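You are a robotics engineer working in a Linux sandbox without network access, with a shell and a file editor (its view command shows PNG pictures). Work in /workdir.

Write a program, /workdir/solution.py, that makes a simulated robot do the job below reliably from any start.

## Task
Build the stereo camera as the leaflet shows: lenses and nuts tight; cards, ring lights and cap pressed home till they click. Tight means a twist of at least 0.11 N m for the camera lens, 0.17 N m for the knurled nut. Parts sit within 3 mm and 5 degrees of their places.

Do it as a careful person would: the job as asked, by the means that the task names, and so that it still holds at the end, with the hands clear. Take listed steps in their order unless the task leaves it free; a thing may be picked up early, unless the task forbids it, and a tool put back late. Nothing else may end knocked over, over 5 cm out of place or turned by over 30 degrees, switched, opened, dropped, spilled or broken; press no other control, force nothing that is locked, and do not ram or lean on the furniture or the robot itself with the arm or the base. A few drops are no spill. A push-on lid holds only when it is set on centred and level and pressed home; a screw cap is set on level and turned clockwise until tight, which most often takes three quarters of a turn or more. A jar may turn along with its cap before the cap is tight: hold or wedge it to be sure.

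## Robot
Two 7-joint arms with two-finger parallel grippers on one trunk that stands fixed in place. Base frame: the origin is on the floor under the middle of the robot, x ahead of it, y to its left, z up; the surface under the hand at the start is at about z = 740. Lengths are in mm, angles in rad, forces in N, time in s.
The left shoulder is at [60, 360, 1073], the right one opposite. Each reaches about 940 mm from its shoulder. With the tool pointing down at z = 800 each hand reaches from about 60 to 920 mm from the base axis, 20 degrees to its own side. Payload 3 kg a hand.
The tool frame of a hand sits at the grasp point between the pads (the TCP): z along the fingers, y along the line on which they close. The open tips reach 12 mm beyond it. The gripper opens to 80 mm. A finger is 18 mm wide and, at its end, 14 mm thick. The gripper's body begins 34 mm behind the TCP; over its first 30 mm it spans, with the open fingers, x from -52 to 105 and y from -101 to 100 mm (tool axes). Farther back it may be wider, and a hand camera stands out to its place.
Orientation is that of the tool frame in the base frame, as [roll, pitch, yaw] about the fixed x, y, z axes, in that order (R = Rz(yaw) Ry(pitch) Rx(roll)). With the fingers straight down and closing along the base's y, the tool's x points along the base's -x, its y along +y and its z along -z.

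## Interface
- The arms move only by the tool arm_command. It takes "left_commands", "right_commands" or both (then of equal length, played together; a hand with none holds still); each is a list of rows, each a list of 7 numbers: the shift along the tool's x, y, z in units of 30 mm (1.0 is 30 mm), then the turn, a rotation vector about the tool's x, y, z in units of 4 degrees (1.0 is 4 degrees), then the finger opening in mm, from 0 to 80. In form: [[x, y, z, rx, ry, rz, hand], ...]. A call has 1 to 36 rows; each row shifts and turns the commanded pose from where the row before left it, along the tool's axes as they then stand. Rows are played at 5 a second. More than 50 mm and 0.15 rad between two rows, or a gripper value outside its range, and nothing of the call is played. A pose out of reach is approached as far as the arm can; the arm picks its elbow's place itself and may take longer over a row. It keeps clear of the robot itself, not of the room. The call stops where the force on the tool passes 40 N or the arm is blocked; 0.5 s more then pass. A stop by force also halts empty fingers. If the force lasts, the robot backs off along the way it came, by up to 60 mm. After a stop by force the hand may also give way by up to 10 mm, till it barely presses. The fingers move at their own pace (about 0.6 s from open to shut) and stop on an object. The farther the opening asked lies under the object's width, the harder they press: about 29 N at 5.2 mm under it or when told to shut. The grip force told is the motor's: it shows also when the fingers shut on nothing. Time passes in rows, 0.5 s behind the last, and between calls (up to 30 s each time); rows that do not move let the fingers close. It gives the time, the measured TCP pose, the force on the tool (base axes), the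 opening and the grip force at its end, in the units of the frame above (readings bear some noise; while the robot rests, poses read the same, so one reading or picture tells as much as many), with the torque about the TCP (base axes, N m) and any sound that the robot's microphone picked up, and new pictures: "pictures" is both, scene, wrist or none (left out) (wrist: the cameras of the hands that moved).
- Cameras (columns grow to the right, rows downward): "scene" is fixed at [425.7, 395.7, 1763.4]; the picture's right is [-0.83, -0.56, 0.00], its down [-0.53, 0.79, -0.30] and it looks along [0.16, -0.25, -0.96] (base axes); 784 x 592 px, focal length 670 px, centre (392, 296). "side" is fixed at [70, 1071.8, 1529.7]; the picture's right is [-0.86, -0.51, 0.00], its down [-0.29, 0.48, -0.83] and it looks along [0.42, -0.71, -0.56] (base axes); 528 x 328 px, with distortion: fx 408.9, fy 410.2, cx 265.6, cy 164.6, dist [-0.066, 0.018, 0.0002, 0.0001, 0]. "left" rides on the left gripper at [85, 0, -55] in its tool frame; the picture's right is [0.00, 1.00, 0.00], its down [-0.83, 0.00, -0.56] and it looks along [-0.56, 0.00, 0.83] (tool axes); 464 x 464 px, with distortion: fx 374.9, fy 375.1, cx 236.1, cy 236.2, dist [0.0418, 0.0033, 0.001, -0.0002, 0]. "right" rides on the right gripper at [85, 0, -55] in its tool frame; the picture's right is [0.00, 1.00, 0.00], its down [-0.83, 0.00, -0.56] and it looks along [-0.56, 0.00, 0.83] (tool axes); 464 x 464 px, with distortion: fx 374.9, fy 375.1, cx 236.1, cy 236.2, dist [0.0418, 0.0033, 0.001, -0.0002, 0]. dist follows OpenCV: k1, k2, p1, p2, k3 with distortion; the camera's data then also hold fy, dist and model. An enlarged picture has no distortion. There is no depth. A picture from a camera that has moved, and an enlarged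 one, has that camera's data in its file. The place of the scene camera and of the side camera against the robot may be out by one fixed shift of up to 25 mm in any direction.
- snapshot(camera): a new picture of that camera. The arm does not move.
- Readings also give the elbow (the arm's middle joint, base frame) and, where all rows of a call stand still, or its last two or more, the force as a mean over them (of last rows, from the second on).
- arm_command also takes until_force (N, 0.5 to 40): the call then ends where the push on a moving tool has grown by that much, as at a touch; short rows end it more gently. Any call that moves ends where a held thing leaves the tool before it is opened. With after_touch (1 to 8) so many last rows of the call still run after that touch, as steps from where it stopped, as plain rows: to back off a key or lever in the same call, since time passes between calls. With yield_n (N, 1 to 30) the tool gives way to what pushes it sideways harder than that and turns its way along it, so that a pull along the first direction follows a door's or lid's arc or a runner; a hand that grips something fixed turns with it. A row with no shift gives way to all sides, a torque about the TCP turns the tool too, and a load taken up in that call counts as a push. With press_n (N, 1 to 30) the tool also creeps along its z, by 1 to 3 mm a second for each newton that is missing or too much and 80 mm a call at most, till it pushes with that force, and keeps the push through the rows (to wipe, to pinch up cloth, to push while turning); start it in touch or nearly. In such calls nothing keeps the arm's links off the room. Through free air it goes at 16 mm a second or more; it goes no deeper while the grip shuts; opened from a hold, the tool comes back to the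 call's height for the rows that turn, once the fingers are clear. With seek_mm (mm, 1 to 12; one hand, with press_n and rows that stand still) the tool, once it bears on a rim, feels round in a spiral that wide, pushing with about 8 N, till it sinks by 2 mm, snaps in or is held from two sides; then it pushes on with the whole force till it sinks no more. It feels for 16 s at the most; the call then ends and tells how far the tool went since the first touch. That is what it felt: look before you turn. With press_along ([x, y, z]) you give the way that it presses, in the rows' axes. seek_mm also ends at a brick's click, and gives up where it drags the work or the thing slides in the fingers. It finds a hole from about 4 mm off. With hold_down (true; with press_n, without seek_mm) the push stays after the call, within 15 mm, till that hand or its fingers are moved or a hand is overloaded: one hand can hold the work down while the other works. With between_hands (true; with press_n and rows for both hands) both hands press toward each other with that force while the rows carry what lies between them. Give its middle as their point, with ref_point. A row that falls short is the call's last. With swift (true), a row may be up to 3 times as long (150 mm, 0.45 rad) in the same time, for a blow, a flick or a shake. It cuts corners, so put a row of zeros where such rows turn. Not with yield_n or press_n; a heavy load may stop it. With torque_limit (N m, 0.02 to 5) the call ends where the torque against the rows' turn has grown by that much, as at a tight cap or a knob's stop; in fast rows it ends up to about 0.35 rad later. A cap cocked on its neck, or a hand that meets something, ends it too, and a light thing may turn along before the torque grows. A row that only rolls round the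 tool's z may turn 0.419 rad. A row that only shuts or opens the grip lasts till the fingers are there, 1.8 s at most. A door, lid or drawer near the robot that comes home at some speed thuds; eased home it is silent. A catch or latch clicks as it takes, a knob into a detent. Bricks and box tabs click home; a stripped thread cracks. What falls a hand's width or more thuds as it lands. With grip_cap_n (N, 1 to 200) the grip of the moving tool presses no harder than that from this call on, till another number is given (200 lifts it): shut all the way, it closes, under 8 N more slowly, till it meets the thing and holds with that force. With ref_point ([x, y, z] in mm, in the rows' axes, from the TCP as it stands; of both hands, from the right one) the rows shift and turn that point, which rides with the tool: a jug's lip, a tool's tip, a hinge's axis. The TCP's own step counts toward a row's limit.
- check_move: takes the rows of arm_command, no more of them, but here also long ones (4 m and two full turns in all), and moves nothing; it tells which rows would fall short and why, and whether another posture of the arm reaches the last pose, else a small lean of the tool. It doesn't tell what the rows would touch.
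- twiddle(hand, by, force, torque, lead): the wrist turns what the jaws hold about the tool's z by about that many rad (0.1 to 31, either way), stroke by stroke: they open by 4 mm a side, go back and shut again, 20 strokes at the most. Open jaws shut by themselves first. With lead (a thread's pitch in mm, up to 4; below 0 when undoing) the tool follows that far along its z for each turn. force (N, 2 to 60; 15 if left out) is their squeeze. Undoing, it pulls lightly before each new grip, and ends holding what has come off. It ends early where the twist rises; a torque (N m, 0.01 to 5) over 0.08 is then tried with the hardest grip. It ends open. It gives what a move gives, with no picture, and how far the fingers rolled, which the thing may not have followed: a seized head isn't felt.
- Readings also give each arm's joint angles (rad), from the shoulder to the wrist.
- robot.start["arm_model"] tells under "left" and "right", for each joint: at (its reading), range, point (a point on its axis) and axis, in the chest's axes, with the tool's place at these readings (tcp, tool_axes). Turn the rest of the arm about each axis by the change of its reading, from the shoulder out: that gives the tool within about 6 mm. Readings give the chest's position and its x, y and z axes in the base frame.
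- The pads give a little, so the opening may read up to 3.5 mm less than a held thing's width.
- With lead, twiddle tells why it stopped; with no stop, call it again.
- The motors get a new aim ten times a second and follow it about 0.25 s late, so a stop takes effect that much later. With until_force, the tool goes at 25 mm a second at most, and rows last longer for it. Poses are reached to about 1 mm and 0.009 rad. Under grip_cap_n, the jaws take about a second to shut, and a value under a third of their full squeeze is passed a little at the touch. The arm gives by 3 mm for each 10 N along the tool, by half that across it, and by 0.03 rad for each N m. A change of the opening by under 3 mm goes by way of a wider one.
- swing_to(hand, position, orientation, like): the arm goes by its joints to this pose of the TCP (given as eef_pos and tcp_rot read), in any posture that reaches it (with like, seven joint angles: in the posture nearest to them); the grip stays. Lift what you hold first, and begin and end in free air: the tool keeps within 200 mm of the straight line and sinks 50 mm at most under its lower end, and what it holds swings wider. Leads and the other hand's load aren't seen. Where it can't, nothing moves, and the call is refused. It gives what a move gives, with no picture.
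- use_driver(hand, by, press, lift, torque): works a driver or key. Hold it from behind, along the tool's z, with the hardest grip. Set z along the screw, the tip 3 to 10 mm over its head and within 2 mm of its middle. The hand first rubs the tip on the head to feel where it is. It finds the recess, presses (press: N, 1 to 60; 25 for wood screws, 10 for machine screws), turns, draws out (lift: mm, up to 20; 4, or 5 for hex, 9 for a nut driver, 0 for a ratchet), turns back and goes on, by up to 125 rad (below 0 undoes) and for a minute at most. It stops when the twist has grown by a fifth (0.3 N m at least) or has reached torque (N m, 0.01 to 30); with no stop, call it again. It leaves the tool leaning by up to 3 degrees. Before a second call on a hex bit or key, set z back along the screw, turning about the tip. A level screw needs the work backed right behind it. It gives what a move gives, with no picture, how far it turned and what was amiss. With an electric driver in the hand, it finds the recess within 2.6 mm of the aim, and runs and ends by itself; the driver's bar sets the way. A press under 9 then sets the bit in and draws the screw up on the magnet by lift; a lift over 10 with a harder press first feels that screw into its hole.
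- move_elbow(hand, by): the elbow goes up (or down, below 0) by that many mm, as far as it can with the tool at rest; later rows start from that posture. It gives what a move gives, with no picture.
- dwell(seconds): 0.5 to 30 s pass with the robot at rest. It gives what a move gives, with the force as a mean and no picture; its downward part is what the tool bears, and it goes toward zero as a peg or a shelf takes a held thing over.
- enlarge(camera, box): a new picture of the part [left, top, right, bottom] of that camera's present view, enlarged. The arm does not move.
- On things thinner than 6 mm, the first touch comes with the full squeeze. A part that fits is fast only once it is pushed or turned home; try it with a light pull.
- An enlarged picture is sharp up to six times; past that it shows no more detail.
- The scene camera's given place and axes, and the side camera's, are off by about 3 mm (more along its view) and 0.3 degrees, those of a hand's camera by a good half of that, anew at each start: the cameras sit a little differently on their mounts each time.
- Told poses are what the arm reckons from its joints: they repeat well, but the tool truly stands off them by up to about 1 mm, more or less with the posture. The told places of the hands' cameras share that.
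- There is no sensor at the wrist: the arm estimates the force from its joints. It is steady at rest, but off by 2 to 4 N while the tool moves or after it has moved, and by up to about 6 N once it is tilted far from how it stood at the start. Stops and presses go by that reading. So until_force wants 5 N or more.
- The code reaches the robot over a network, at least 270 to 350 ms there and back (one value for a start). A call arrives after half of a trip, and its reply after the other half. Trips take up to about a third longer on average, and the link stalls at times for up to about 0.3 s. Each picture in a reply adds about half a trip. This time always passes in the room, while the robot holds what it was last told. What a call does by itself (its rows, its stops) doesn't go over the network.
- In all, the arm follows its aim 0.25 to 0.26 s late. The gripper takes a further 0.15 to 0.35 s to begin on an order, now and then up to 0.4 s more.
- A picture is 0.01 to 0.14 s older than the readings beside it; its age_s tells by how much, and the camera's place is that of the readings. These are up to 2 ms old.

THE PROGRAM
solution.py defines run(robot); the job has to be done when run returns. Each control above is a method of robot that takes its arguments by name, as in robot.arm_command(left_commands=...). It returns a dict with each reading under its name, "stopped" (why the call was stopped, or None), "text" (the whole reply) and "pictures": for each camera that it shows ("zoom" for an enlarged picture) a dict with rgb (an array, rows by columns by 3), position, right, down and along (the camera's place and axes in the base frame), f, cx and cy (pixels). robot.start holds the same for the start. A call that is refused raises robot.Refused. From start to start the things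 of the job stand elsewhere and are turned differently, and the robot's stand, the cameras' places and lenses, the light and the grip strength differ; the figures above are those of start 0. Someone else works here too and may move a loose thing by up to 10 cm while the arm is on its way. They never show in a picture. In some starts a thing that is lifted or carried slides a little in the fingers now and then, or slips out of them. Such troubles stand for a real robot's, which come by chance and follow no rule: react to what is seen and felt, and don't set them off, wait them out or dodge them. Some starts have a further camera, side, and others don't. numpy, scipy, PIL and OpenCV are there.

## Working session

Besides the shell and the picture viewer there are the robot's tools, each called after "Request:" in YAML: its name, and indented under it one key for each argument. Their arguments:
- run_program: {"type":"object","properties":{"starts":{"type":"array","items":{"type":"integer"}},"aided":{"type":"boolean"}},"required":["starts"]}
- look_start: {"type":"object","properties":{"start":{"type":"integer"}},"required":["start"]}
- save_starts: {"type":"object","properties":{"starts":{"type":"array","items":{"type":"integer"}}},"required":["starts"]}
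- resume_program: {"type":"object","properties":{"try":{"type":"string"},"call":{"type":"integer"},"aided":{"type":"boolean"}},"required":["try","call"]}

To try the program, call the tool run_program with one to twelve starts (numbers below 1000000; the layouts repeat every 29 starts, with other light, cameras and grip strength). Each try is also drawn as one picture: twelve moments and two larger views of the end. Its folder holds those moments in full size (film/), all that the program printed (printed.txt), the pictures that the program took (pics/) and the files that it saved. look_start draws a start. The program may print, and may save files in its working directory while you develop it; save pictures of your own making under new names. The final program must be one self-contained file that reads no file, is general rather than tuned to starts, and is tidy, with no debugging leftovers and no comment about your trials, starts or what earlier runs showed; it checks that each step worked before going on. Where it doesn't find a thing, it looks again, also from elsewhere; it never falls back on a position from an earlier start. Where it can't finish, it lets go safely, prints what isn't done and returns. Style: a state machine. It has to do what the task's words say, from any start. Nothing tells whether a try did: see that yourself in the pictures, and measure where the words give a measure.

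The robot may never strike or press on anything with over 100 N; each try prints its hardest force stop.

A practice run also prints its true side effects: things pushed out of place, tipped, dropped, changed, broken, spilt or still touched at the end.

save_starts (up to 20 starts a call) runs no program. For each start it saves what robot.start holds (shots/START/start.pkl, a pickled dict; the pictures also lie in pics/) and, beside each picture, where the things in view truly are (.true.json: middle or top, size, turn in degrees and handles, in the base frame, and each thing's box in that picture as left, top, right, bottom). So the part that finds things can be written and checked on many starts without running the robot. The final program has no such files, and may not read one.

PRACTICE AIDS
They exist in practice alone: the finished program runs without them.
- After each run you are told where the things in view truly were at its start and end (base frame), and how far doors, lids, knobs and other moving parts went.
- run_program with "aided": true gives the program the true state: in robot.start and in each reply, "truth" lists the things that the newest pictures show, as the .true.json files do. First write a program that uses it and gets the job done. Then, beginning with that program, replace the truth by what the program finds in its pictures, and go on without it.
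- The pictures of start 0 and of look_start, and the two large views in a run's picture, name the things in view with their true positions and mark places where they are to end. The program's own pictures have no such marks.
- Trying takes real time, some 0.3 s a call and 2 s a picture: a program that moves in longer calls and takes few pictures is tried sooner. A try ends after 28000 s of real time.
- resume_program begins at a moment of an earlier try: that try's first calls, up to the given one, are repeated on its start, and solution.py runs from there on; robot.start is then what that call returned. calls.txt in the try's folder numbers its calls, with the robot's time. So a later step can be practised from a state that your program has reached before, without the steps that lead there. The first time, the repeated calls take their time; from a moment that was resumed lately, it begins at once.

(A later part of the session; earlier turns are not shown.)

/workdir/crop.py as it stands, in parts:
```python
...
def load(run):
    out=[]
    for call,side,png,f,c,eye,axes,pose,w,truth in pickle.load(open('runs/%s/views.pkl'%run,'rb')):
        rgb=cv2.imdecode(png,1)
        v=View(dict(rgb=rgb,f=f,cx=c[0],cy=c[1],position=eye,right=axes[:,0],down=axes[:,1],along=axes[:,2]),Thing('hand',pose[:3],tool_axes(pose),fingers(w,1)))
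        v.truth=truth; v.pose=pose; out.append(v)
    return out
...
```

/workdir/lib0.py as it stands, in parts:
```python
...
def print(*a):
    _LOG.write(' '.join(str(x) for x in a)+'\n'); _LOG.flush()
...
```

Request:
run_program:
  starts: [310,312,313,314,315,316,317,318,319,320,321,322]

```text
start 310: the program ran to its end; ended at 1079 s after 370 calls; force stops 0; side effects: none; picture: runs/045_start310/film.png
truly, at the start (base frame, mm): camera base middle [680.0, 0.0, 752.0], turned -90.0 degrees; camera cube middle [598.0, 195.0, 759.0], turned -180.0 degrees; camera cube middle [571.0, 422.0, 759.0], turned 97.0 degrees; pattern projector middle [777.0, 159.0, 771.0], turned -167.0 degrees; camera hood middle [869.0, 30.0, 782.0], turned 85.0 degrees; lens filter middle [595.0, -311.0, 747.0], turned 0.0 degrees; lens filter middle [771.0, -308.0, 747.0], turned 157.0 degrees; image card middle [775.0, 260.0, 769.0], turned -90.0 degrees; power card middle [775.0, 320.0, 769.0], turned -90.0 degrees; camera lens middle [651.0, -302.0, 755.0], turned -151.0 degrees; camera lens middle [596.0, -46.0, 755.0], turned 134.0 degrees; knurled nut middle [536.0, 210.0, 748.0], turned -171.0 degrees; ring light middle [595.0, -220.0, 749.0], turned -132.0 degrees; knurled nut middle [546.0, 65.0, 748.0], turned -115.0 degrees; ring light middle [642.0, -429.0, 749.0], turned -162.0 degrees; projector cap middle [751.0, -12.0, 747.0], turned 93.0 degrees
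truly, at the end (base frame, mm): camera base middle [680.0, -1.0, 752.0], turned -91.0 degrees; camera cube middle [681.0, 74.0, 771.0], turned 179.0 degrees; camera cube middle [679.0, -76.0, 771.0], turned -1.0 degrees; pattern projector middle [680.0, -1.0, 783.0], turned 89.0 degrees; camera hood middle [681.0, 0.0, 794.0], turned 89.0 degrees; lens filter middle [679.0, -75.0, 837.0], turned 29.0 degrees; lens filter middle [682.0, 75.0, 837.0], turned -175.0 degrees; image card middle [681.0, 37.0, 776.0], turned -91.0 degrees; power card middle [679.0, -39.0, 776.0], turned -91.0 degrees; camera lens middle [681.0, 74.0, 801.0], turned -81.0 degrees; camera lens middle [679.0, -76.0, 801.0], turned -172.0 degrees; knurled nut middle [678.0, -141.0, 765.0], turned -149.0 degrees; ring light middle [682.0, 75.0, 839.0], turned -121.0 degrees; knurled nut middle [683.0, 139.0, 765.0], turned -149.0 degrees; ring light middle [679.0, -75.0, 839.0], turned -133.0 degrees; projector cap middle [681.0, 0.0, 838.0], turned 32.0 degrees
Setback: the ring light has left the fingers

start 312: the program ran to its end; ended at 1087 s after 362 calls; force stops 0; side effects: none; picture: runs/045_start312/film.png
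truly, at the start (base frame, mm): camera base middle [595.0, 75.0, 752.0], turned 93.0 degrees; camera cube middle [769.0, 442.0, 759.0], turned -108.0 degrees; camera cube middle [757.0, 338.0, 759.0], turned 92.0 degrees; pattern projector middle [809.0, 228.0, 771.0], turned 131.0 degrees; camera hood middle [698.0, 143.0, 782.0], turned -89.0 degrees; lens filter middle [476.0, -93.0, 747.0], turned -60.0 degrees; lens filter middle [446.0, 114.0, 747.0], turned -160.0 degrees; image card middle [675.0, 410.0, 769.0], turned -90.0 degrees; power card middle [675.0, 470.0, 769.0], turned -90.0 degrees; camera lens middle [495.0, -156.0, 755.0], turned -78.0 degrees; camera lens middle [773.0, -41.0, 755.0], turned 85.0 degrees; knurled nut middle [424.0, 532.0, 748.0], turned -17.0 degrees; ring light middle [784.0, 77.0, 749.0], turned -174.0 degrees; knurled nut middle [574.0, 425.0, 748.0], turned 119.0 degrees; ring light middle [687.0, -163.0, 749.0], turned 94.0 degrees; projector cap middle [499.0, -254.0, 747.0], turned -128.0 degrees
truly, at the end (base frame, mm): camera base middle [596.0, 71.0, 752.0], turned 92.0 degrees; camera cube middle [599.0, -4.0, 771.0], turned -178.0 degrees; camera cube middle [594.0, 146.0, 771.0], turned 92.0 degrees; pattern projector middle [597.0, 71.0, 783.0], turned 92.0 degrees; camera hood middle [597.0, 70.0, 794.0], turned -88.0 degrees; lens filter middle [600.0, -3.0, 837.0], turned -59.0 degrees; lens filter middle [594.0, 146.0, 837.0], turned -177.0 degrees; image card middle [598.0, 33.0, 776.0], turned -88.0 degrees; power card middle [595.0, 109.0, 776.0], turned -88.0 degrees; camera lens middle [599.0, -4.0, 801.0], turned -35.0 degrees; camera lens middle [594.0, 146.0, 801.0], turned 143.0 degrees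; knurled nut middle [602.0, -69.0, 765.0], turned -66.0 degrees; ring light middle [594.0, 145.0, 839.0], turned -171.0 degrees; knurled nut middle [591.0, 211.0, 765.0], turned 89.0 degrees; ring light middle [600.0, -4.0, 839.0], turned 111.0 degrees; projector cap middle [597.0, 70.0, 838.0], turned -111.0 degrees

start 313: the program ran to its end; ended at 1251 s after 464 calls; force stops 0; side effects: none; picture: runs/045_start313/film.png
truly, at the start (base frame, mm): camera base middle [694.0, 4.0, 752.0], turned -91.0 degrees; camera cube middle [695.0, 413.0, 759.0], turned 98.0 degrees; camera cube middle [522.0, 92.0, 759.0], turned 122.0 degrees; pattern projector middle [609.0, 131.0, 771.0], turned 7.0 degrees; camera hood middle [800.0, 50.0, 782.0], turned -90.0 degrees; lens filter middle [565.0, -85.0, 747.0], turned -147.0 degrees; lens filter middle [755.0, -324.0, 747.0], turned 150.0 degrees; image card middle [775.0, 260.0, 769.0], turned -90.0 degrees; power card middle [775.0, 320.0, 769.0], turned -90.0 degrees; camera lens middle [823.0, -170.0, 755.0], turned -135.0 degrees; camera lens middle [683.0, -212.0, 755.0], turned -124.0 degrees; knurled nut middle [687.0, 492.0, 748.0], turned -65.0 degrees; ring light middle [634.0, -290.0, 749.0], turned 121.0 degrees; knurled nut middle [709.0, 367.0, 748.0], turned 8.0 degrees; ring light middle [553.0, -373.0, 749.0], turned 91.0 degrees; projector cap middle [549.0, -198.0, 747.0], turned -9.0 degrees
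truly, at the end (base frame, mm): camera base middle [692.0, 3.0, 752.0], turned -92.0 degrees; camera cube middle [689.0, -72.0, 771.0], turned 87.0 degrees; camera cube middle [696.0, 78.0, 771.0], turned 88.0 degrees; pattern projector middle [692.0, 3.0, 783.0], turned -92.0 degrees; camera hood middle [693.0, 4.0, 794.0], turned 88.0 degrees; lens filter middle [696.0, 79.0, 837.0], turned -165.0 degrees; lens filter middle [690.0, -70.0, 837.0], turned 174.0 degrees; image card middle [694.0, 41.0, 776.0], turned -92.0 degrees; power card middle [690.0, -35.0, 776.0], turned -92.0 degrees; camera lens middle [689.0, -72.0, 801.0], turned -81.0 degrees; camera lens middle [696.0, 78.0, 801.0], turned -70.0 degrees; knurled nut middle [686.0, -137.0, 765.0], turned -39.0 degrees; ring light middle [690.0, -71.0, 839.0], turned 148.0 degrees; knurled nut middle [698.0, 143.0, 765.0], turned -68.0 degrees; ring light middle [696.0, 79.0, 839.0], turned 138.0 degrees; projector cap middle [693.0, 4.0, 838.0], turned 4.0 degrees
Setback: the hood has left the fingers
Setback: the filter has left the fingers
Setback: the fingers did not get hold of the filter

start 314: the program ran to its end; ended at 1855 s after 895 calls; force stops 0; side effects: none; picture: runs/045_start314/film.png
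truly, at the start (base frame, mm): camera base middle [665.0, 127.0, 752.0], turned -91.0 degrees; camera cube middle [750.0, 577.0, 759.0], turned -65.0 degrees; camera cube middle [562.0, 357.0, 759.0], turned 102.0 degrees; pattern projector middle [764.0, 488.0, 771.0], turned -144.0 degrees; camera hood middle [881.0, 73.0, 782.0], turned 95.0 degrees; lens filter middle [830.0, -290.0, 747.0], turned 179.0 degrees; lens filter middle [582.0, 40.0, 747.0], turned 141.0 degrees; image card middle [775.0, 360.0, 769.0], turned -90.0 degrees; power card middle [775.0, 420.0, 769.0], turned -90.0 degrees; camera lens middle [869.0, -127.0, 755.0], turned -153.0 degrees; camera lens middle [573.0, -183.0, 755.0], turned -75.0 degrees; knurled nut middle [634.0, 339.0, 748.0], turned -24.0 degrees; ring light middle [757.0, 65.0, 749.0], turned -4.0 degrees; knurled nut middle [636.0, 472.0, 748.0], turned 106.0 degrees; ring light middle [728.0, -177.0, 749.0], turned 102.0 degrees; projector cap middle [670.0, -310.0, 747.0], turned -62.0 degrees
truly, at the end (base frame, mm): camera base middle [663.0, 126.0, 752.0], turned -90.0 degrees; camera cube middle [662.0, 51.0, 771.0], turned -90.0 degrees; camera cube middle [663.0, 201.0, 771.0], turned 90.0 degrees; pattern projector middle [663.0, 126.0, 783.0], turned 90.0 degrees; camera hood middle [663.0, 126.0, 794.0], turned 90.0 degrees; lens filter middle [830.0, -290.0, 747.0], turned 179.0 degrees; lens filter middle [582.0, 40.0, 747.0], turned 141.0 degrees; image card middle [663.0, 164.0, 776.0], turned -90.0 degrees; power card middle [662.0, 88.0, 776.0], turned -91.0 degrees; camera lens middle [662.0, 51.0, 801.0], turned -79.0 degrees; camera lens middle [663.0, 201.0, 801.0], turned -3.0 degrees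; knurled nut middle [664.0, 266.0, 765.0], turned 23.0 degrees; ring light middle [757.0, 65.0, 749.0], turned -4.0 degrees; knurled nut middle [1044.0, 758.0, 753.0], turned 40.0 degrees; ring light middle [728.0, -177.0, 749.0], turned 102.0 degrees; projector cap middle [670.0, -310.0, 747.0], turned -62.0 degrees
Setback: the projector has left the fingers
Setback: the projector does not go in
Setback: the cube has left the fingers
Setback: the nut has left the fingers
Setback: the nut is not where it was thought to be
Setback: the nut is not where it was thought to be
Setback: the nut is not where it was thought to be
Setback: the nut is not where it was thought to be
Setback: the nut is not where it was thought to be
Setback: the nut is not where it was thought to be
Setback: the nut is not where it was thought to be
Setback: there is no way to fetch a nut
Setback: there is no way to fetch a nut
Setback: the nut is not where it was thought to be
Setback: there is no way to fetch a nut
Setback: there is no way to fetch a nut
Setback: the nut is not where it was thought to be
Setback: there is no way to fetch a nut
Setback: the nut is not where it was thought to be
Setback: the nut is not where it was thought to be
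Setback: the nut is not where it was thought to be
Not done: nut
Not done: filter
Not done: filter
Not done: ring light
Not done: ring light
Not done: cap

start 315: the program ran to its end; ended at 1116 s after 418 calls; force stops 0; side effects: none; picture: runs/045_start315/film.png
truly, at the start (base frame, mm): camera base middle [680.0, 100.0, 752.0], turned -90.0 degrees; camera cube middle [585.0, 116.0, 759.0], turned -33.0 degrees; camera cube middle [520.0, 89.0, 759.0], turned -161.0 degrees; pattern projector middle [563.0, 203.0, 771.0], turned 52.0 degrees; camera hood middle [783.0, 103.0, 782.0], turned -86.0 degrees; lens filter middle [897.0, -162.0, 747.0], turned 141.0 degrees; lens filter middle [563.0, -69.0, 747.0], turned -101.0 degrees; image card middle [775.0, 360.0, 769.0], turned -90.0 degrees; power card middle [775.0, 420.0, 769.0], turned -90.0 degrees; camera lens middle [694.0, -110.0, 755.0], turned -15.0 degrees; camera lens middle [716.0, -161.0, 755.0], turned -5.0 degrees; knurled nut middle [678.0, 394.0, 748.0], turned -148.0 degrees; ring light middle [817.0, -125.0, 749.0], turned -143.0 degrees; knurled nut middle [710.0, 310.0, 748.0], turned -75.0 degrees; ring light middle [583.0, -163.0, 749.0], turned -147.0 degrees; projector cap middle [664.0, -260.0, 747.0], turned 108.0 degrees
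truly, at the end (base frame, mm): camera base middle [683.0, 101.0, 752.0], turned -91.0 degrees; camera cube middle [681.0, 26.0, 771.0], turned -91.0 degrees; camera cube middle [684.0, 176.0, 771.0], turned 179.0 degrees; pattern projector middle [683.0, 101.0, 783.0], turned 89.0 degrees; camera hood middle [682.0, 102.0, 794.0], turned -91.0 degrees; lens filter middle [681.0, 27.0, 837.0], turned -174.0 degrees; lens filter middle [684.0, 177.0, 837.0], turned -72.0 degrees; image card middle [684.0, 139.0, 776.0], turned -91.0 degrees; power card middle [682.0, 63.0, 776.0], turned -91.0 degrees; camera lens middle [684.0, 176.0, 801.0], turned 38.0 degrees; camera lens middle [681.0, 26.0, 801.0], turned 48.0 degrees; knurled nut middle [686.0, 241.0, 765.0], turned 136.0 degrees; ring light middle [681.0, 27.0, 839.0], turned -100.0 degrees; knurled nut middle [680.0, -39.0, 765.0], turned -13.0 degrees; ring light middle [684.0, 177.0, 839.0], turned -118.0 degrees; projector cap middle [682.0, 102.0, 838.0], turned 136.0 degrees
Setback: the fingers did not get hold of the nut
Setback: the nut is not where it was thought to be

start 316: the program ran to its end; ended at 1073 s after 393 calls; force stops 0; side effects: none; picture: runs/045_start316/film.png
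truly, at the start (base frame, mm): camera base middle [744.0, 79.0, 752.0], turned -90.0 degrees; camera cube middle [585.0, 119.0, 759.0], turned -141.0 degrees; camera cube middle [847.0, 487.0, 759.0], turned 32.0 degrees; pattern projector middle [644.0, 128.0, 771.0], turned -123.0 degrees; camera hood middle [837.0, 117.0, 782.0], turned -91.0 degrees; lens filter middle [626.0, -164.0, 747.0], turned 73.0 degrees; lens filter middle [832.0, -341.0, 747.0], turned -62.0 degrees; image card middle [825.0, 360.0, 769.0], turned -90.0 degrees; power card middle [825.0, 420.0, 769.0], turned -90.0 degrees; camera lens middle [656.0, 51.0, 755.0], turned -85.0 degrees; camera lens middle [624.0, -24.0, 755.0], turned -26.0 degrees; knurled nut middle [652.0, 279.0, 748.0], turned -142.0 degrees; ring light middle [697.0, -247.0, 749.0], turned 9.0 degrees; knurled nut middle [740.0, 391.0, 748.0], turned 34.0 degrees; ring light middle [901.0, -192.0, 749.0], turned -107.0 degrees; projector cap middle [626.0, -234.0, 747.0], turned -88.0 degrees
truly, at the end (base frame, mm): camera base middle [745.0, 80.0, 752.0], turned -92.0 degrees; camera cube middle [747.0, 155.0, 771.0], turned 178.0 degrees; camera cube middle [742.0, 5.0, 771.0], turned 88.0 degrees; pattern projector middle [745.0, 80.0, 783.0], turned -92.0 degrees; camera hood middle [745.0, 81.0, 794.0], turned -93.0 degrees; lens filter middle [748.0, 156.0, 837.0], turned 85.0 degrees; lens filter middle [742.0, 8.0, 837.0], turned -34.0 degrees; image card middle [746.0, 118.0, 776.0], turned -92.0 degrees; power card middle [743.0, 42.0, 776.0], turned -92.0 degrees; camera lens middle [742.0, 5.0, 801.0], turned -104.0 degrees; camera lens middle [747.0, 155.0, 801.0], turned 27.0 degrees; knurled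 nut middle [739.0, -59.0, 765.0], turned -103.0 degrees; ring light middle [748.0, 156.0, 839.0], turned 36.0 degrees; knurled nut middle [750.0, 220.0, 765.0], turned -39.0 degrees; ring light middle [741.0, 7.0, 839.0], turned -67.0 degrees; projector cap middle [745.0, 81.0, 838.0], turned -136.0 degrees
Setback: the ring light has left the fingers

start 317: the program ran to its end; ended at 1025 s after 365 calls; force stops 0; side effects: none; picture: runs/045_start317/film.png
truly, at the start (base frame, mm): camera base middle [644.0, 119.0, 752.0], turned -80.0 degrees; camera cube middle [599.0, 583.0, 759.0], turned -42.0 degrees; camera cube middle [470.0, 281.0, 759.0], turned 33.0 degrees; pattern projector middle [685.0, 478.0, 771.0], turned -49.0 degrees; camera hood middle [802.0, 97.0, 782.0], turned 101.0 degrees; lens filter middle [577.0, -226.0, 747.0], turned 95.0 degrees; lens filter middle [521.0, 150.0, 747.0], turned 47.0 degrees; image card middle [725.0, 360.0, 769.0], turned -90.0 degrees; power card middle [725.0, 420.0, 769.0], turned -90.0 degrees; camera lens middle [535.0, -312.0, 755.0], turned 117.0 degrees; camera lens middle [555.0, -105.0, 755.0], turned -68.0 degrees; knurled nut middle [540.0, 355.0, 748.0], turned -107.0 degrees; ring light middle [709.0, -314.0, 749.0], turned -128.0 degrees; knurled nut middle [851.0, 347.0, 748.0], turned 142.0 degrees; ring light middle [744.0, -127.0, 749.0], turned 3.0 degrees; projector cap middle [514.0, 69.0, 747.0], turned 135.0 degrees
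truly, at the end (base frame, mm): camera base middle [646.0, 121.0, 752.0], turned -82.0 degrees; camera cube middle [658.0, 47.0, 771.0], turned -81.0 degrees; camera cube middle [636.0, 195.0, 771.0], turned 8.0 degrees; pattern projector middle [647.0, 121.0, 783.0], turned -82.0 degrees; camera hood middle [646.0, 122.0, 794.0], turned 98.0 degrees; lens filter middle [657.0, 47.0, 837.0], turned 119.0 degrees; lens filter middle [636.0, 197.0, 837.0], turned -4.0 degrees; image card middle [641.0, 159.0, 776.0], turned -82.0 degrees; power card middle [652.0, 84.0, 776.0], turned -82.0 degrees; camera lens middle [658.0, 47.0, 801.0], turned 177.0 degrees; camera lens middle [636.0, 195.0, 801.0], turned -5.0 degrees; knurled nut middle [667.0, -17.0, 765.0], turned -36.0 degrees; ring light middle [657.0, 48.0, 839.0], turned -87.0 degrees; knurled nut middle [626.0, 260.0, 765.0], turned 143.0 degrees; ring light middle [636.0, 196.0, 839.0], turned -18.0 degrees; projector cap middle [646.0, 122.0, 838.0], turned 144.0 degrees
Setback: the lens has left the fingers

start 318: the program ran to its end; ended at 1068 s after 386 calls; force stops 0; side effects: none; picture: runs/045_start318/film.png
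truly, at the start (base frame, mm): camera base middle [645.0, 108.0, 752.0], turned -94.0 degrees; camera cube middle [535.0, 393.0, 759.0], turned -109.0 degrees; camera cube middle [655.0, 379.0, 759.0], turned 52.0 degrees; pattern projector middle [831.0, 267.0, 771.0], turned -45.0 degrees; camera hood middle [787.0, -67.0, 782.0], turned -89.0 degrees; lens filter middle [547.0, 13.0, 747.0], turned -78.0 degrees; lens filter middle [646.0, -403.0, 747.0], turned -22.0 degrees; image card middle [725.0, 360.0, 769.0], turned -90.0 degrees; power card middle [725.0, 420.0, 769.0], turned -90.0 degrees; camera lens middle [547.0, 77.0, 755.0], turned 171.0 degrees; camera lens middle [641.0, -130.0, 755.0], turned 152.0 degrees; knurled nut middle [780.0, 384.0, 748.0], turned 46.0 degrees; ring light middle [599.0, -236.0, 749.0], turned 58.0 degrees; knurled nut middle [531.0, 209.0, 748.0], turned 62.0 degrees; ring light middle [702.0, -272.0, 749.0], turned -36.0 degrees; projector cap middle [503.0, -345.0, 747.0], turned 164.0 degrees
truly, at the end (base frame, mm): camera base middle [645.0, 107.0, 752.0], turned -95.0 degrees; camera cube middle [639.0, 32.0, 771.0], turned 175.0 degrees; camera cube middle [651.0, 181.0, 771.0], turned -4.0 degrees; pattern projector middle [645.0, 107.0, 783.0], turned -95.0 degrees; camera hood middle [644.0, 107.0, 794.0], turned -95.0 degrees; lens filter middle [651.0, 182.0, 837.0], turned -127.0 degrees; lens filter middle [639.0, 33.0, 837.0], turned 18.0 degrees; image card middle [648.0, 144.0, 776.0], turned -94.0 degrees; power card middle [642.0, 69.0, 776.0], turned -94.0 degrees; camera lens middle [651.0, 181.0, 801.0], turned -78.0 degrees; camera lens middle [639.0, 32.0, 801.0], turned -142.0 degrees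; knurled nut middle [656.0, 246.0, 765.0], turned -13.0 degrees; ring light middle [651.0, 182.0, 839.0], turned 69.0 degrees; knurled nut middle [634.0, -33.0, 765.0], turned 132.0 degrees; ring light middle [638.0, 32.0, 839.0], turned -25.0 degrees; projector cap middle [644.0, 107.0, 838.0], turned 174.0 degrees
Setback: the fingers did not get hold of the nut

start 319: the program ran to its end; ended at 1253 s after 471 calls; force stops 0; side effects: none; picture: runs/045_start319/film.png
truly, at the start (base frame, mm): camera base middle [559.0, 181.0, 752.0], turned 89.0 degrees; camera cube middle [592.0, 382.0, 759.0], turned 149.0 degrees; camera cube middle [844.0, 499.0, 759.0], turned -112.0 degrees; pattern projector middle [831.0, 428.0, 771.0], turned -128.0 degrees; camera hood middle [774.0, 222.0, 782.0], turned -113.0 degrees; lens filter middle [802.0, -45.0, 747.0], turned -93.0 degrees; lens filter middle [702.0, -49.0, 747.0], turned 156.0 degrees; image card middle [725.0, 410.0, 769.0], turned -90.0 degrees; power card middle [725.0, 470.0, 769.0], turned -90.0 degrees; camera lens middle [605.0, -233.0, 755.0], turned -65.0 degrees; camera lens middle [752.0, -197.0, 755.0], turned 3.0 degrees; knurled nut middle [572.0, 481.0, 748.0], turned 138.0 degrees; ring light middle [538.0, -28.0, 749.0], turned -76.0 degrees; knurled nut middle [658.0, 309.0, 748.0], turned -15.0 degrees; ring light middle [491.0, -152.0, 749.0], turned -33.0 degrees; projector cap middle [646.0, -2.0, 747.0], turned 78.0 degrees
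truly, at the end (base frame, mm): camera base middle [556.0, 184.0, 752.0], turned 88.0 degrees; camera cube middle [553.0, 109.0, 771.0], turned 88.0 degrees; camera cube middle [559.0, 259.0, 771.0], turned 178.0 degrees; pattern projector middle [556.0, 184.0, 783.0], turned 87.0 degrees; camera hood middle [556.0, 183.0, 794.0], turned -92.0 degrees; lens filter middle [558.0, 258.0, 837.0], turned -66.0 degrees; lens filter middle [553.0, 109.0, 837.0], turned 167.0 degrees; image card middle [554.0, 146.0, 776.0], turned -92.0 degrees; power card middle [557.0, 222.0, 776.0], turned -92.0 degrees; camera lens middle [559.0, 259.0, 801.0], turned 138.0 degrees; camera lens middle [553.0, 109.0, 801.0], turned 78.0 degrees; knurled nut middle [550.0, 44.0, 765.0], turned 131.0 degrees; ring light middle [559.0, 258.0, 839.0], turned -79.0 degrees; knurled nut middle [562.0, 324.0, 765.0], turned -13.0 degrees; ring light middle [553.0, 108.0, 839.0], turned -9.0 degrees; projector cap middle [556.0, 183.0, 837.0], turned 91.0 degrees
Setback: the projector has left the fingers
Setback: the projector has left the fingers
Setback: the ring light has left the fingers

start 320: the program ran to its end; ended at 1044 s after 367 calls; force stops 0; side effects: none; picture: runs/045_start320/film.png
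truly, at the start (base frame, mm): camera base middle [579.0, 223.0, 752.0], turned -87.0 degrees; camera cube middle [739.0, 367.0, 759.0], turned 5.0 degrees; camera cube middle [534.0, 567.0, 759.0], turned 133.0 degrees; pattern projector middle [539.0, 668.0, 771.0], turned 151.0 degrees; camera hood middle [720.0, 2.0, 782.0], turned -91.0 degrees; lens filter middle [818.0, 131.0, 747.0], turned -40.0 degrees; lens filter middle [519.0, -41.0, 747.0], turned -117.0 degrees; image card middle [725.0, 460.0, 769.0], turned -90.0 degrees; power card middle [725.0, 520.0, 769.0], turned -90.0 degrees; camera lens middle [826.0, 33.0, 755.0], turned 159.0 degrees; camera lens middle [456.0, 168.0, 755.0], turned 81.0 degrees; knurled nut middle [484.0, 420.0, 748.0], turned 57.0 degrees; ring light middle [782.0, -244.0, 749.0], turned -115.0 degrees; knurled nut middle [694.0, 584.0, 748.0], turned 165.0 degrees; ring light middle [523.0, -132.0, 749.0], turned 70.0 degrees; projector cap middle [705.0, -215.0, 747.0], turned 65.0 degrees
truly, at the end (base frame, mm): camera base middle [578.0, 224.0, 752.0], turned -88.0 degrees; camera cube middle [580.0, 150.0, 771.0], turned 2.0 degrees; camera cube middle [575.0, 299.0, 771.0], turned 92.0 degrees; pattern projector middle [578.0, 225.0, 783.0], turned 92.0 degrees; camera hood middle [578.0, 225.0, 794.0], turned -88.0 degrees; lens filter middle [580.0, 150.0, 837.0], turned -71.0 degrees; lens filter middle [576.0, 300.0, 837.0], turned -85.0 degrees; image card middle [576.0, 262.0, 776.0], turned -88.0 degrees; power card middle [579.0, 186.0, 776.0], turned -88.0 degrees; camera lens middle [580.0, 150.0, 801.0], turned 174.0 degrees; camera lens middle [575.0, 299.0, 801.0], turned 107.0 degrees;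 knurled nut middle [582.0, 84.0, 765.0], turned 61.0 degrees; ring light middle [580.0, 150.0, 839.0], turned -84.0 degrees; knurled nut middle [573.0, 364.0, 765.0], turned 83.0 degrees; ring light middle [575.0, 300.0, 839.0], turned 88.0 degrees; projector cap middle [578.0, 225.0, 838.0], turned 127.0 degrees

start 321: the program ran to its end; ended at 1239 s after 448 calls; force stops 0; side effects: none; picture: runs/045_start321/film.png
truly, at the start (base frame, mm): camera base middle [703.0, 86.0, 752.0], turned -89.0 degrees; camera cube middle [531.0, 439.0, 759.0], turned -112.0 degrees; camera cube middle [557.0, 523.0, 759.0], turned 86.0 degrees; pattern projector middle [741.0, 450.0, 771.0], turned -24.0 degrees; camera hood middle [847.0, 64.0, 782.0], turned -91.0 degrees; lens filter middle [569.0, -230.0, 747.0], turned -91.0 degrees; lens filter middle [550.0, -300.0, 747.0], turned -125.0 degrees; image card middle [775.0, 310.0, 769.0], turned -90.0 degrees; power card middle [775.0, 370.0, 769.0], turned -90.0 degrees; camera lens middle [541.0, -55.0, 755.0], turned -29.0 degrees; camera lens middle [508.0, -214.0, 755.0], turned -115.0 degrees; knurled nut middle [837.0, 401.0, 748.0], turned -95.0 degrees; ring light middle [762.0, -423.0, 749.0], turned 72.0 degrees; knurled nut middle [612.0, 341.0, 748.0], turned -93.0 degrees; ring light middle [775.0, -268.0, 749.0], turned 12.0 degrees; projector cap middle [685.0, -223.0, 747.0], turned 111.0 degrees
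truly, at the end (base frame, mm): camera base middle [703.0, 88.0, 752.0], turned -90.0 degrees; camera cube middle [703.0, 13.0, 771.0], turned 0.0 degrees; camera cube middle [703.0, 163.0, 771.0], turned 0.0 degrees; pattern projector middle [703.0, 88.0, 783.0], turned -90.0 degrees; camera hood middle [702.0, 88.0, 794.0], turned -90.0 degrees; lens filter middle [702.0, 163.0, 837.0], turned -68.0 degrees; lens filter middle [702.0, 14.0, 837.0], turned -94.0 degrees; image card middle [703.0, 126.0, 776.0], turned -89.0 degrees; power card middle [703.0, 50.0, 776.0], turned -89.0 degrees; camera lens middle [703.0, 163.0, 801.0], turned 31.0 degrees; camera lens middle [703.0, 13.0, 801.0], turned -59.0 degrees; knurled nut middle [703.0, 228.0, 765.0], turned -148.0 degrees; ring light middle [702.0, 13.0, 839.0], turned 102.0 degrees; knurled nut middle [703.0, -52.0, 765.0], turned -99.0 degrees; ring light middle [702.0, 163.0, 839.0], turned 28.0 degrees; projector cap middle [702.0, 88.0, 838.0], turned 141.0 degrees
Setback: the projector has left the fingers
Setback: the projector is not where it was thought to be
Setback: the cube has left the fingers

start 322: the program ran to its end; ended at 1129 s after 404 calls; force stops 1, the hardest at 40 N; side effects: none; picture: runs/045_start322/film.png
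truly, at the start (base frame, mm): camera base middle [591.0, 198.0, 752.0], turned -96.0 degrees; camera cube middle [864.0, 449.0, 759.0], turned 157.0 degrees; camera cube middle [725.0, 677.0, 759.0], turned -170.0 degrees; pattern projector middle [493.0, 385.0, 771.0], turned 2.0 degrees; camera hood middle [843.0, 155.0, 782.0], turned 85.0 degrees; lens filter middle [730.0, 53.0, 747.0], turned 167.0 degrees; lens filter middle [764.0, 169.0, 747.0], turned -10.0 degrees; image card middle [725.0, 460.0, 769.0], turned -90.0 degrees; power card middle [725.0, 520.0, 769.0], turned -90.0 degrees; camera lens middle [549.0, -56.0, 755.0], turned -124.0 degrees; camera lens middle [545.0, -132.0, 755.0], turned -147.0 degrees; knurled nut middle [617.0, 564.0, 748.0], turned 39.0 degrees; ring light middle [488.0, 155.0, 749.0], turned -101.0 degrees; knurled nut middle [684.0, 357.0, 748.0], turned -124.0 degrees; ring light middle [478.0, 19.0, 749.0], turned -121.0 degrees; projector cap middle [640.0, -150.0, 747.0], turned -90.0 degrees
truly, at the end (base frame, mm): camera base middle [593.0, 201.0, 752.0], turned -96.0 degrees; camera cube middle [586.0, 127.0, 771.0], turned 174.0 degrees; camera cube middle [601.0, 275.0, 771.0], turned 84.0 degrees; pattern projector middle [593.0, 201.0, 783.0], turned -96.0 degrees; camera hood middle [594.0, 202.0, 794.0], turned 84.0 degrees; lens filter middle [586.0, 127.0, 837.0], turned 176.0 degrees; lens filter middle [603.0, 276.0, 837.0], turned -2.0 degrees; image card middle [597.0, 239.0, 776.0], turned 84.0 degrees; power card middle [589.0, 163.0, 776.0], turned -96.0 degrees; camera lens middle [586.0, 127.0, 801.0], turned -75.0 degrees; camera lens middle [601.0, 275.0, 801.0], turned -65.0 degrees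; knurled nut middle [608.0, 340.0, 765.0], turned -46.0 degrees; ring light middle [586.0, 127.0, 839.0], turned -151.0 degrees; knurled nut middle [579.0, 62.0, 765.0], turned -138.0 degrees; ring light middle [602.0, 276.0, 839.0], turned -82.0 degrees; projector cap middle [594.0, 202.0, 838.0], turned -61.0 degrees
Setback: the green card has left the fingers
Setback: the right arm was stopped in row 6 (right hand): the force on the tool passed its limit at 40 N (the readings are from after the stop)
```

View /workdir/runs/045_start314/film.png

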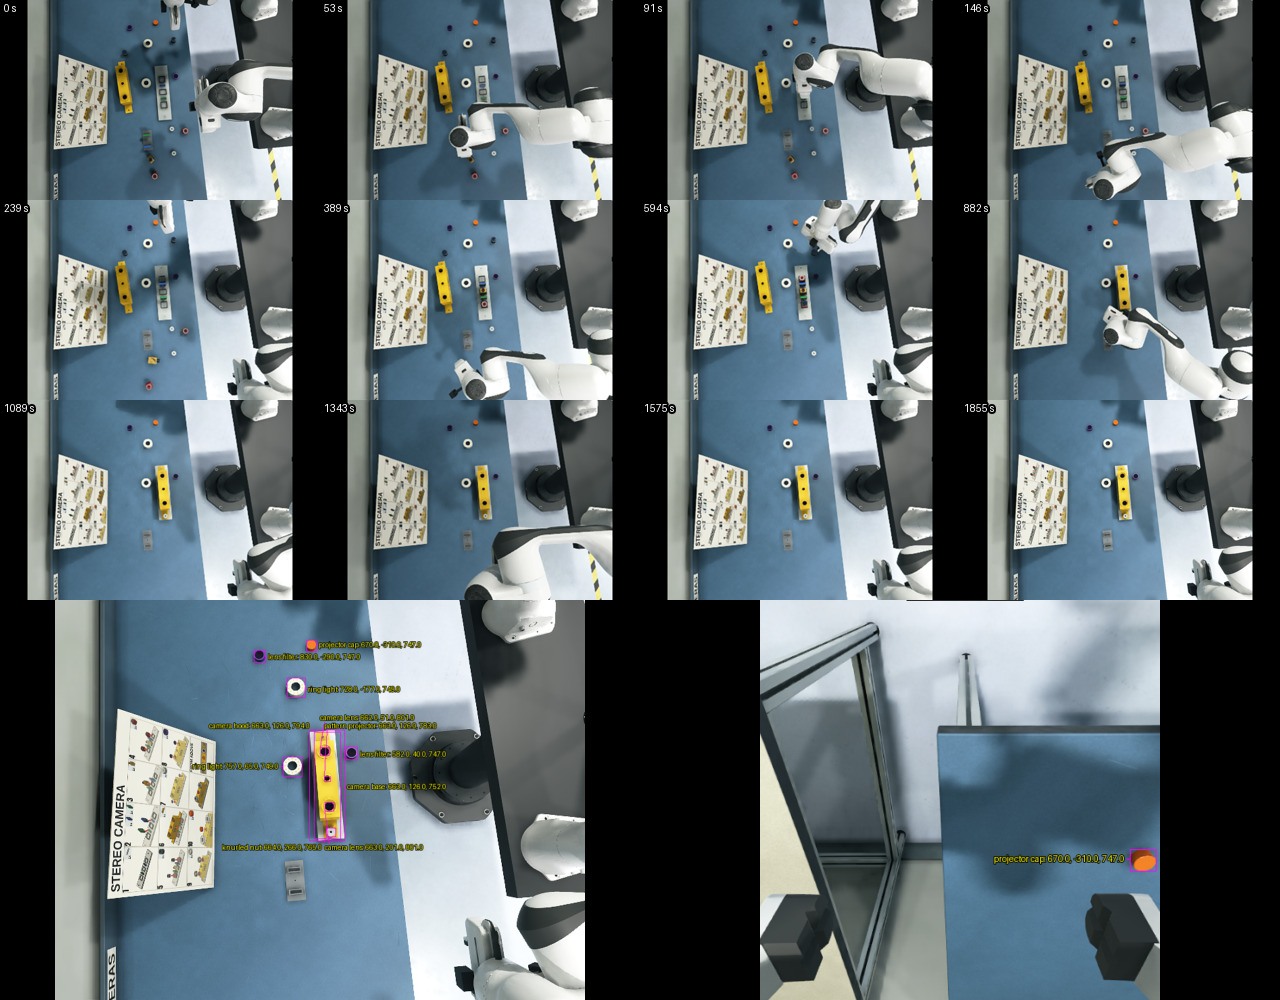

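View /workdir/runs/045_start322/film.png

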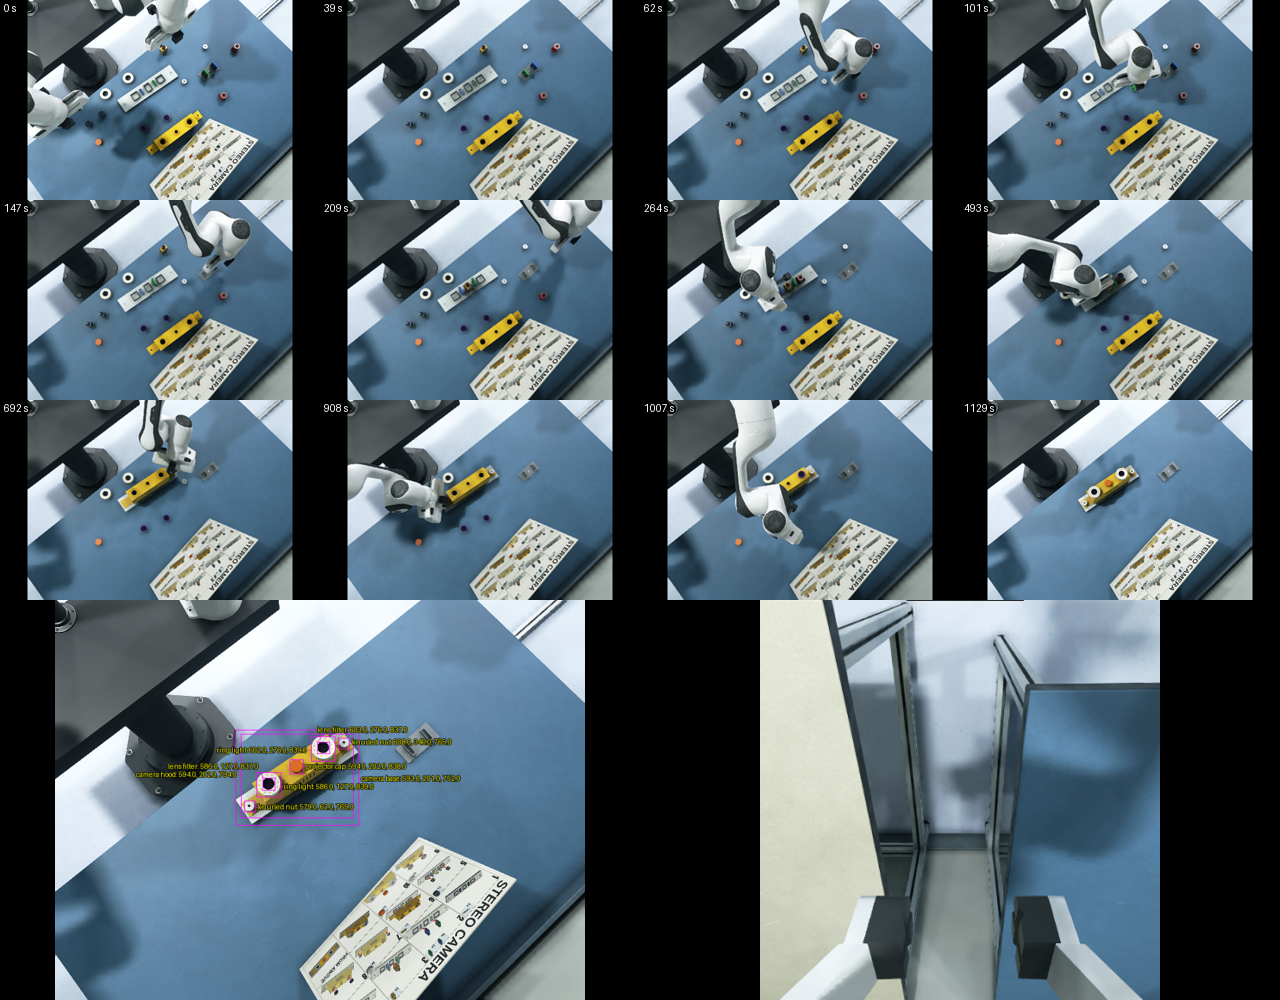

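```bash
cd /workdir; cmp solution.py runs/045_start322/solution.py && echo same-as-tried; awk '{printf "%s:%s:%s ", $1,$2,substr($4,1,3)}' runs/045_start322/calls.txt | cut -c1-2300; echo; ls runs/045_start322/film; ls runs/045_start322/pics/*.png | xargs -n1 basename | head -50 | tr '\n' ' '
```

```text
same-as-tried
1:2.4:arm 2:4.1:arm 3:4.5:enl 4:6.8:arm 5:7.3:enl 6:9.2:arm 7:9.6:enl 8:12.4:arm 9:14.8:arm 10:15.2:enl 11:17.5:arm 12:17.8:enl 13:19.6:arm 14:20.0:enl 15:26.4:arm 16:26.8:enl 17:29.3:arm 18:29.8:enl 19:33.4:arm 20:33.8:enl 21:38.6:arm 22:39.9:arm 23:41.1:swi 24:43.4:arm 25:43.8:enl 26:46.5:arm 27:46.9:enl 28:50.4:arm 29:50.9:enl 30:55.3:arm 31:55.7:enl 32:56.5:che 33:58.0:arm 34:60.3:arm 35:62.0:arm 36:65.9:arm 37:67.6:arm 38:69.1:arm 39:71.1:arm 40:71.5:enl 41:74.5:arm 42:74.8:enl 43:76.7:arm 44:77.1:enl 45:80.5:arm 46:82.6:arm 47:83.1:enl 48:85.3:arm 49:85.7:enl 50:87.4:arm 51:87.8:enl 52:94.9:arm 53:97.3:arm 54:97.7:enl 55:100.7:arm 56:101.1:enl 57:104.0:arm 58:104.4:enl 59:109.2:arm 60:109.6:enl 61:110.4:che 62:110.8:che 63:112.7:arm 64:114.3:arm 65:116.0:arm 66:124.2:arm 67:127.2:arm 68:127.7:enl 69:130.1:arm 70:131.7:arm 71:133.4:arm 72:136.3:arm 73:139.0:arm 74:142.4:arm 75:142.8:enl 76:146.7:arm 77:147.1:enl 78:147.9:che 79:149.3:arm 80:151.6:arm 81:153.1:arm 82:157.9:arm 83:158.2:enl 84:160.5:arm 85:162.0:arm 86:163.7:arm 87:166.6:arm 88:169.5:arm 89:172.5:arm 90:172.9:enl 91:175.8:arm 92:176.2:enl 93:176.9:che 94:178.3:arm 95:181.2:arm 96:182.9:arm 97:188.1:arm 98:188.4:enl 99:190.8:arm 100:192.2:arm 101:193.9:arm 102:196.4:arm 103:198.2:arm 104:201.4:arm 105:204.8:arm 106:205.2:enl 107:209.1:arm 108:209.4:enl 109:210.2:che 110:211.7:arm 111:214.2:arm 112:215.7:arm 113:220.8:arm 114:221.2:enl 115:223.6:arm 116:225.1:arm 117:226.9:arm 118:230.0:arm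 119:233.2:arm 120:233.6:enl 121:237.3:arm 122:237.7:enl 123:238.4:che 124:240.1:arm 125:242.7:arm 126:244.4:arm 127:249.7:arm 128:250.1:enl 129:252.5:arm 130:253.8:arm 131:255.6:arm 132:258.0:arm 133:260.7:arm 134:263.9:arm 135:264.3:enl 136:267.7:arm 137:268.1:enl 138:268.9:che 139:270.6:arm 140:272.6:arm 141:274.1:arm 142:279.4:arm 143:279.8:enl 144:282.1:arm 145:283.6:arm 146:285.4:arm 147:287.9:arm 148:291.2:arm 149:293.4:arm 150:337.0:twi 151:375.2:twi 152:379.5:arm 153:379.9:enl 154:383.2:arm 155:386.1:arm 156:386.5:enl 157:387.3:che 158:389.0:arm 159:390.9:arm 160:392.4:arm 161:396.2:arm 162:396.6:enl 163:398.9:arm 164:400.2:arm 165:401.9:arm 166:404.5:arm 167:407.8:arm 168:410.0:arm 169:463.7:twi 170:492.7:twi 171:497.0:arm 172:497.4:enl 173:502.4:arm 174:505.6:arm 175:506.0:enl 176:506.9:che 177:5

00_0s.png
01_39s.png
02_62s.png
03_101s.png
04_147s.png
05_209s.png
06_264s.png
07_493s.png
08_692s.png
09_908s.png
10_1007s.png
11_1129s.png
000_left.png 000_right.png 000_scene.png 000_side.png 003_zoom.png 006_zoom.png 008_zoom.png 012_zoom.png 015_zoom.png 017_zoom.png 020_zoom.png 022_zoom.png 025_zoom.png 031_zoom.png 034_zoom.png 037_zoom.png 039_zoom.png 051_zoom.png 054_zoom.png 056_zoom.png 060_zoom.png 062_zoom.png 065_zoom.png 069_zoom.png 072_zoom.png 074_zoom.png 077_zoom.png 087_zoom.png 096_zoom.png 099_zoom.png 106_zoom.png 114_zoom.png 117_zoom.png 124_zoom.png 133_zoom.png 136_zoom.png 143_zoom.png 150_zoom.png 152_zoom.png 159_zoom.png 167_zoom.png 169_zoom.png 176_zoom.png 188_zoom.png 191_zoom.png 198_zoom.png 210_zoom.png 213_zoom.png 219_zoom.png 226_zoom.png xargs: basename: terminated by signal 13
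```

```bash
cd /workdir; awk '$1>176{printf "%s:%s:%s ", $1,$2,substr($4,1,3)}' runs/045_start322/calls.txt | cut -c1-3600; echo; python - <<'E'
import glob,json
for f in sorted(glob.glob('runs/045_start322/pics/*_zoom.json'))[44:]:
    j=json.load(open(f)); print(f.split('/')[-1][:3],[round(x) for x in j['position']],end='; ')
E
```

```text
177:508.9:arm 178:510.5:arm 179:512.6:arm 180:517.0:arm 181:517.4:enl 182:519.9:arm 183:523.5:arm 184:525.9:arm 185:529.4:arm 186:531.6:arm 187:532.1:enl 188:535.1:arm 189:535.7:enl 190:536.5:che 191:538.3:arm 192:541.0:arm 193:542.7:arm 194:546.9:arm 195:547.3:enl 196:550.2:arm 197:551.3:arm 198:554.4:arm 199:558.1:arm 200:561.0:arm 201:561.5:enl 202:565.1:arm 203:565.5:enl 204:566.3:che 205:568.0:arm 206:569.8:arm 207:571.5:arm 208:575.4:arm 209:575.8:enl 210:579.1:arm 211:580.6:arm 212:582.3:arm 213:584.7:arm 214:588.0:arm 215:590.1:arm 216:599.2:arm 217:608.9:arm 218:618.8:arm 219:628.1:arm 220:637.7:arm 221:647.2:arm 222:657.0:arm 223:666.6:arm 224:676.1:arm 225:678.6:arm 226:680.1:arm 227:684.0:arm 228:687.9:arm 229:690.2:arm 230:692.0:arm 231:693.4:arm 232:696.3:arm 233:698.4:arm 234:700.1:arm 235:701.3:arm 236:704.3:arm 237:708.0:arm 238:708.5:enl 239:712.9:arm 240:713.2:enl 241:714.0:che 242:715.7:arm 243:717.8:arm 244:719.5:arm 245:724.9:arm 246:725.3:enl 247:727.4:arm 248:729.1:arm 249:731.3:arm 250:734.7:arm 251:738.2:arm 252:741.2:arm 253:741.6:enl 254:742.3:che 255:744.0:arm 256:745.8:arm 257:747.5:arm 258:752.3:arm 259:752.7:enl 260:756.0:arm 261:757.3:arm 262:759.0:arm 263:761.0:arm 264:762.9:arm 265:768.1:arm 266:768.5:enl 267:770.7:arm 268:772.4:arm 269:774.8:arm 270:778.2:arm 271:781.2:arm 272:783.3:arm 273:783.7:enl 274:785.8:arm 275:786.2:enl 276:788.2:arm 277:788.6:enl 278:791.4:arm 279:793.6:arm 280:794.1:enl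 281:796.4:arm 282:796.8:enl 283:798.6:arm 284:799.2:enl 285:803.7:arm 286:804.1:enl 287:804.7:che 288:806.5:arm 289:808.3:arm 290:810.3:arm 291:814.8:arm 292:815.3:enl 293:818.5:arm 294:819.8:arm 295:821.5:arm 296:824.1:arm 297:827.4:arm 298:829.2:arm 299:838.4:arm 300:848.4:arm 301:858.0:arm 302:867.8:arm 303:877.9:arm 304:887.8:arm 305:898.0:arm 306:908.1:arm 307:917.8:arm 308:920.4:arm 309:921.9:arm 310:926.6:arm 311:930.5:arm 312:932.9:arm 313:935.4:arm 314:939.3:arm 315:943.2:arm 316:946.6:arm 317:948.4:arm 318:949.6:arm 319:952.5:arm 320:954.5:arm 321:956.2:arm 322:957.5:arm 323:960.4:arm 324:964.4:arm 325:965.0:enl 326:969.7:arm 327:970.9:arm 328:977.0:swi 329:980.1:arm 330:980.5:enl 331:981.1:che 332:982.8:arm 333:984.8:arm 334:986.5:arm 335:990.3:arm 336:990.7:enl 337:993.5:arm 338:995.0:arm 339:996.8:arm 340:999.8:arm 341:1002.3:arm 342:1002.8:enl 343:1006.9:arm 344:1007.3:enl 345:1008.0:che 346:1009.9:arm 347:1011.7:arm 348:1013.2:arm 349:1017.5:arm 350:1018.0:enl 351:1021.2:arm 352:1022.5:arm 353:1024.3:arm 354:1027.3:arm 355:1030.0:arm 356:1030.4:enl 357:1033.9:arm 358:1034.3:enl 359:1035.1:che 360:1036.9:arm 361:1039.0:arm 362:1040.7:arm 363:1045.0:arm 364:1045.4:enl 365:1048.6:arm 366:1050.1:arm 367:1051.8:arm 368:1054.7:arm 369:1057.1:arm 370:1060.4:arm 371:1060.7:enl 372:1064.5:arm 373:1065.0:enl 374:1065.8:che 375:1067.5:arm 376:1069.5:arm 377:1071.6:arm 378:1075.5:arm 379:1075.9:enl 380:1078.4:arm 381:1079.9:arm 382:1081.6:arm 383:1083.9:arm 384:1086.1:arm 385:1088.3:arm 386:1091.5:arm 387:1091.8:enl 388:1095.7:arm 389:1096.1:enl 390:1096.8:che 391:1098.6:arm 392:1100.5:arm 393:1102.0:arm 394:1107.2:arm 395:1107.6:enl 396:1110.5:arm 397:1111.8:arm 398:1113.5:arm 399:1116.0:arm 400:1118.2:arm 401:1120.4:arm 402:1123.3:arm 403:1123.7:enl 404:1128.5:arm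 

219 [589, 11, 965]; 226 [601, 282, 956]; 228 [683, -43, 951]; 234 [601, 282, 962]; 241 [601, 283, 967]; 243 [519, 583, 858]; 249 [553, 424, 881]; 282 [552, 424, 873]; 284 [602, 370, 899]; 290 [577, 48, 901]; 298 [525, -96, 861]; 304 [633, -24, 879]; 312 [527, -97, 864]; 319 [560, 479, 1230]; 321 [655, 299, 1155]; 323 [559, 179, 1231]; 326 [559, -338, 1231]; 328 [655, -159, 1156]; 330 [558, -100, 1231]; 332 [525, -99, 859]; 339 [634, -25, 878]; 375 [634, -26, 871]; 380 [722, 243, 898]; 386 [549, 342, 934]; 392 [549, 342, 964]; 395 [709, 134, 900]; 401 [552, 203, 933]; 407 [553, 205, 964]; 409 [478, 105, 899]; 415 [550, 343, 938]; 423 [550, 342, 961]; 425 [406, 178, 900]; 431 [552, 204, 938]; 439 [553, 204, 961]; 441 [616, -59, 885]; 447 [539, 275, 916]; 456 [538, 276, 946]; 
```

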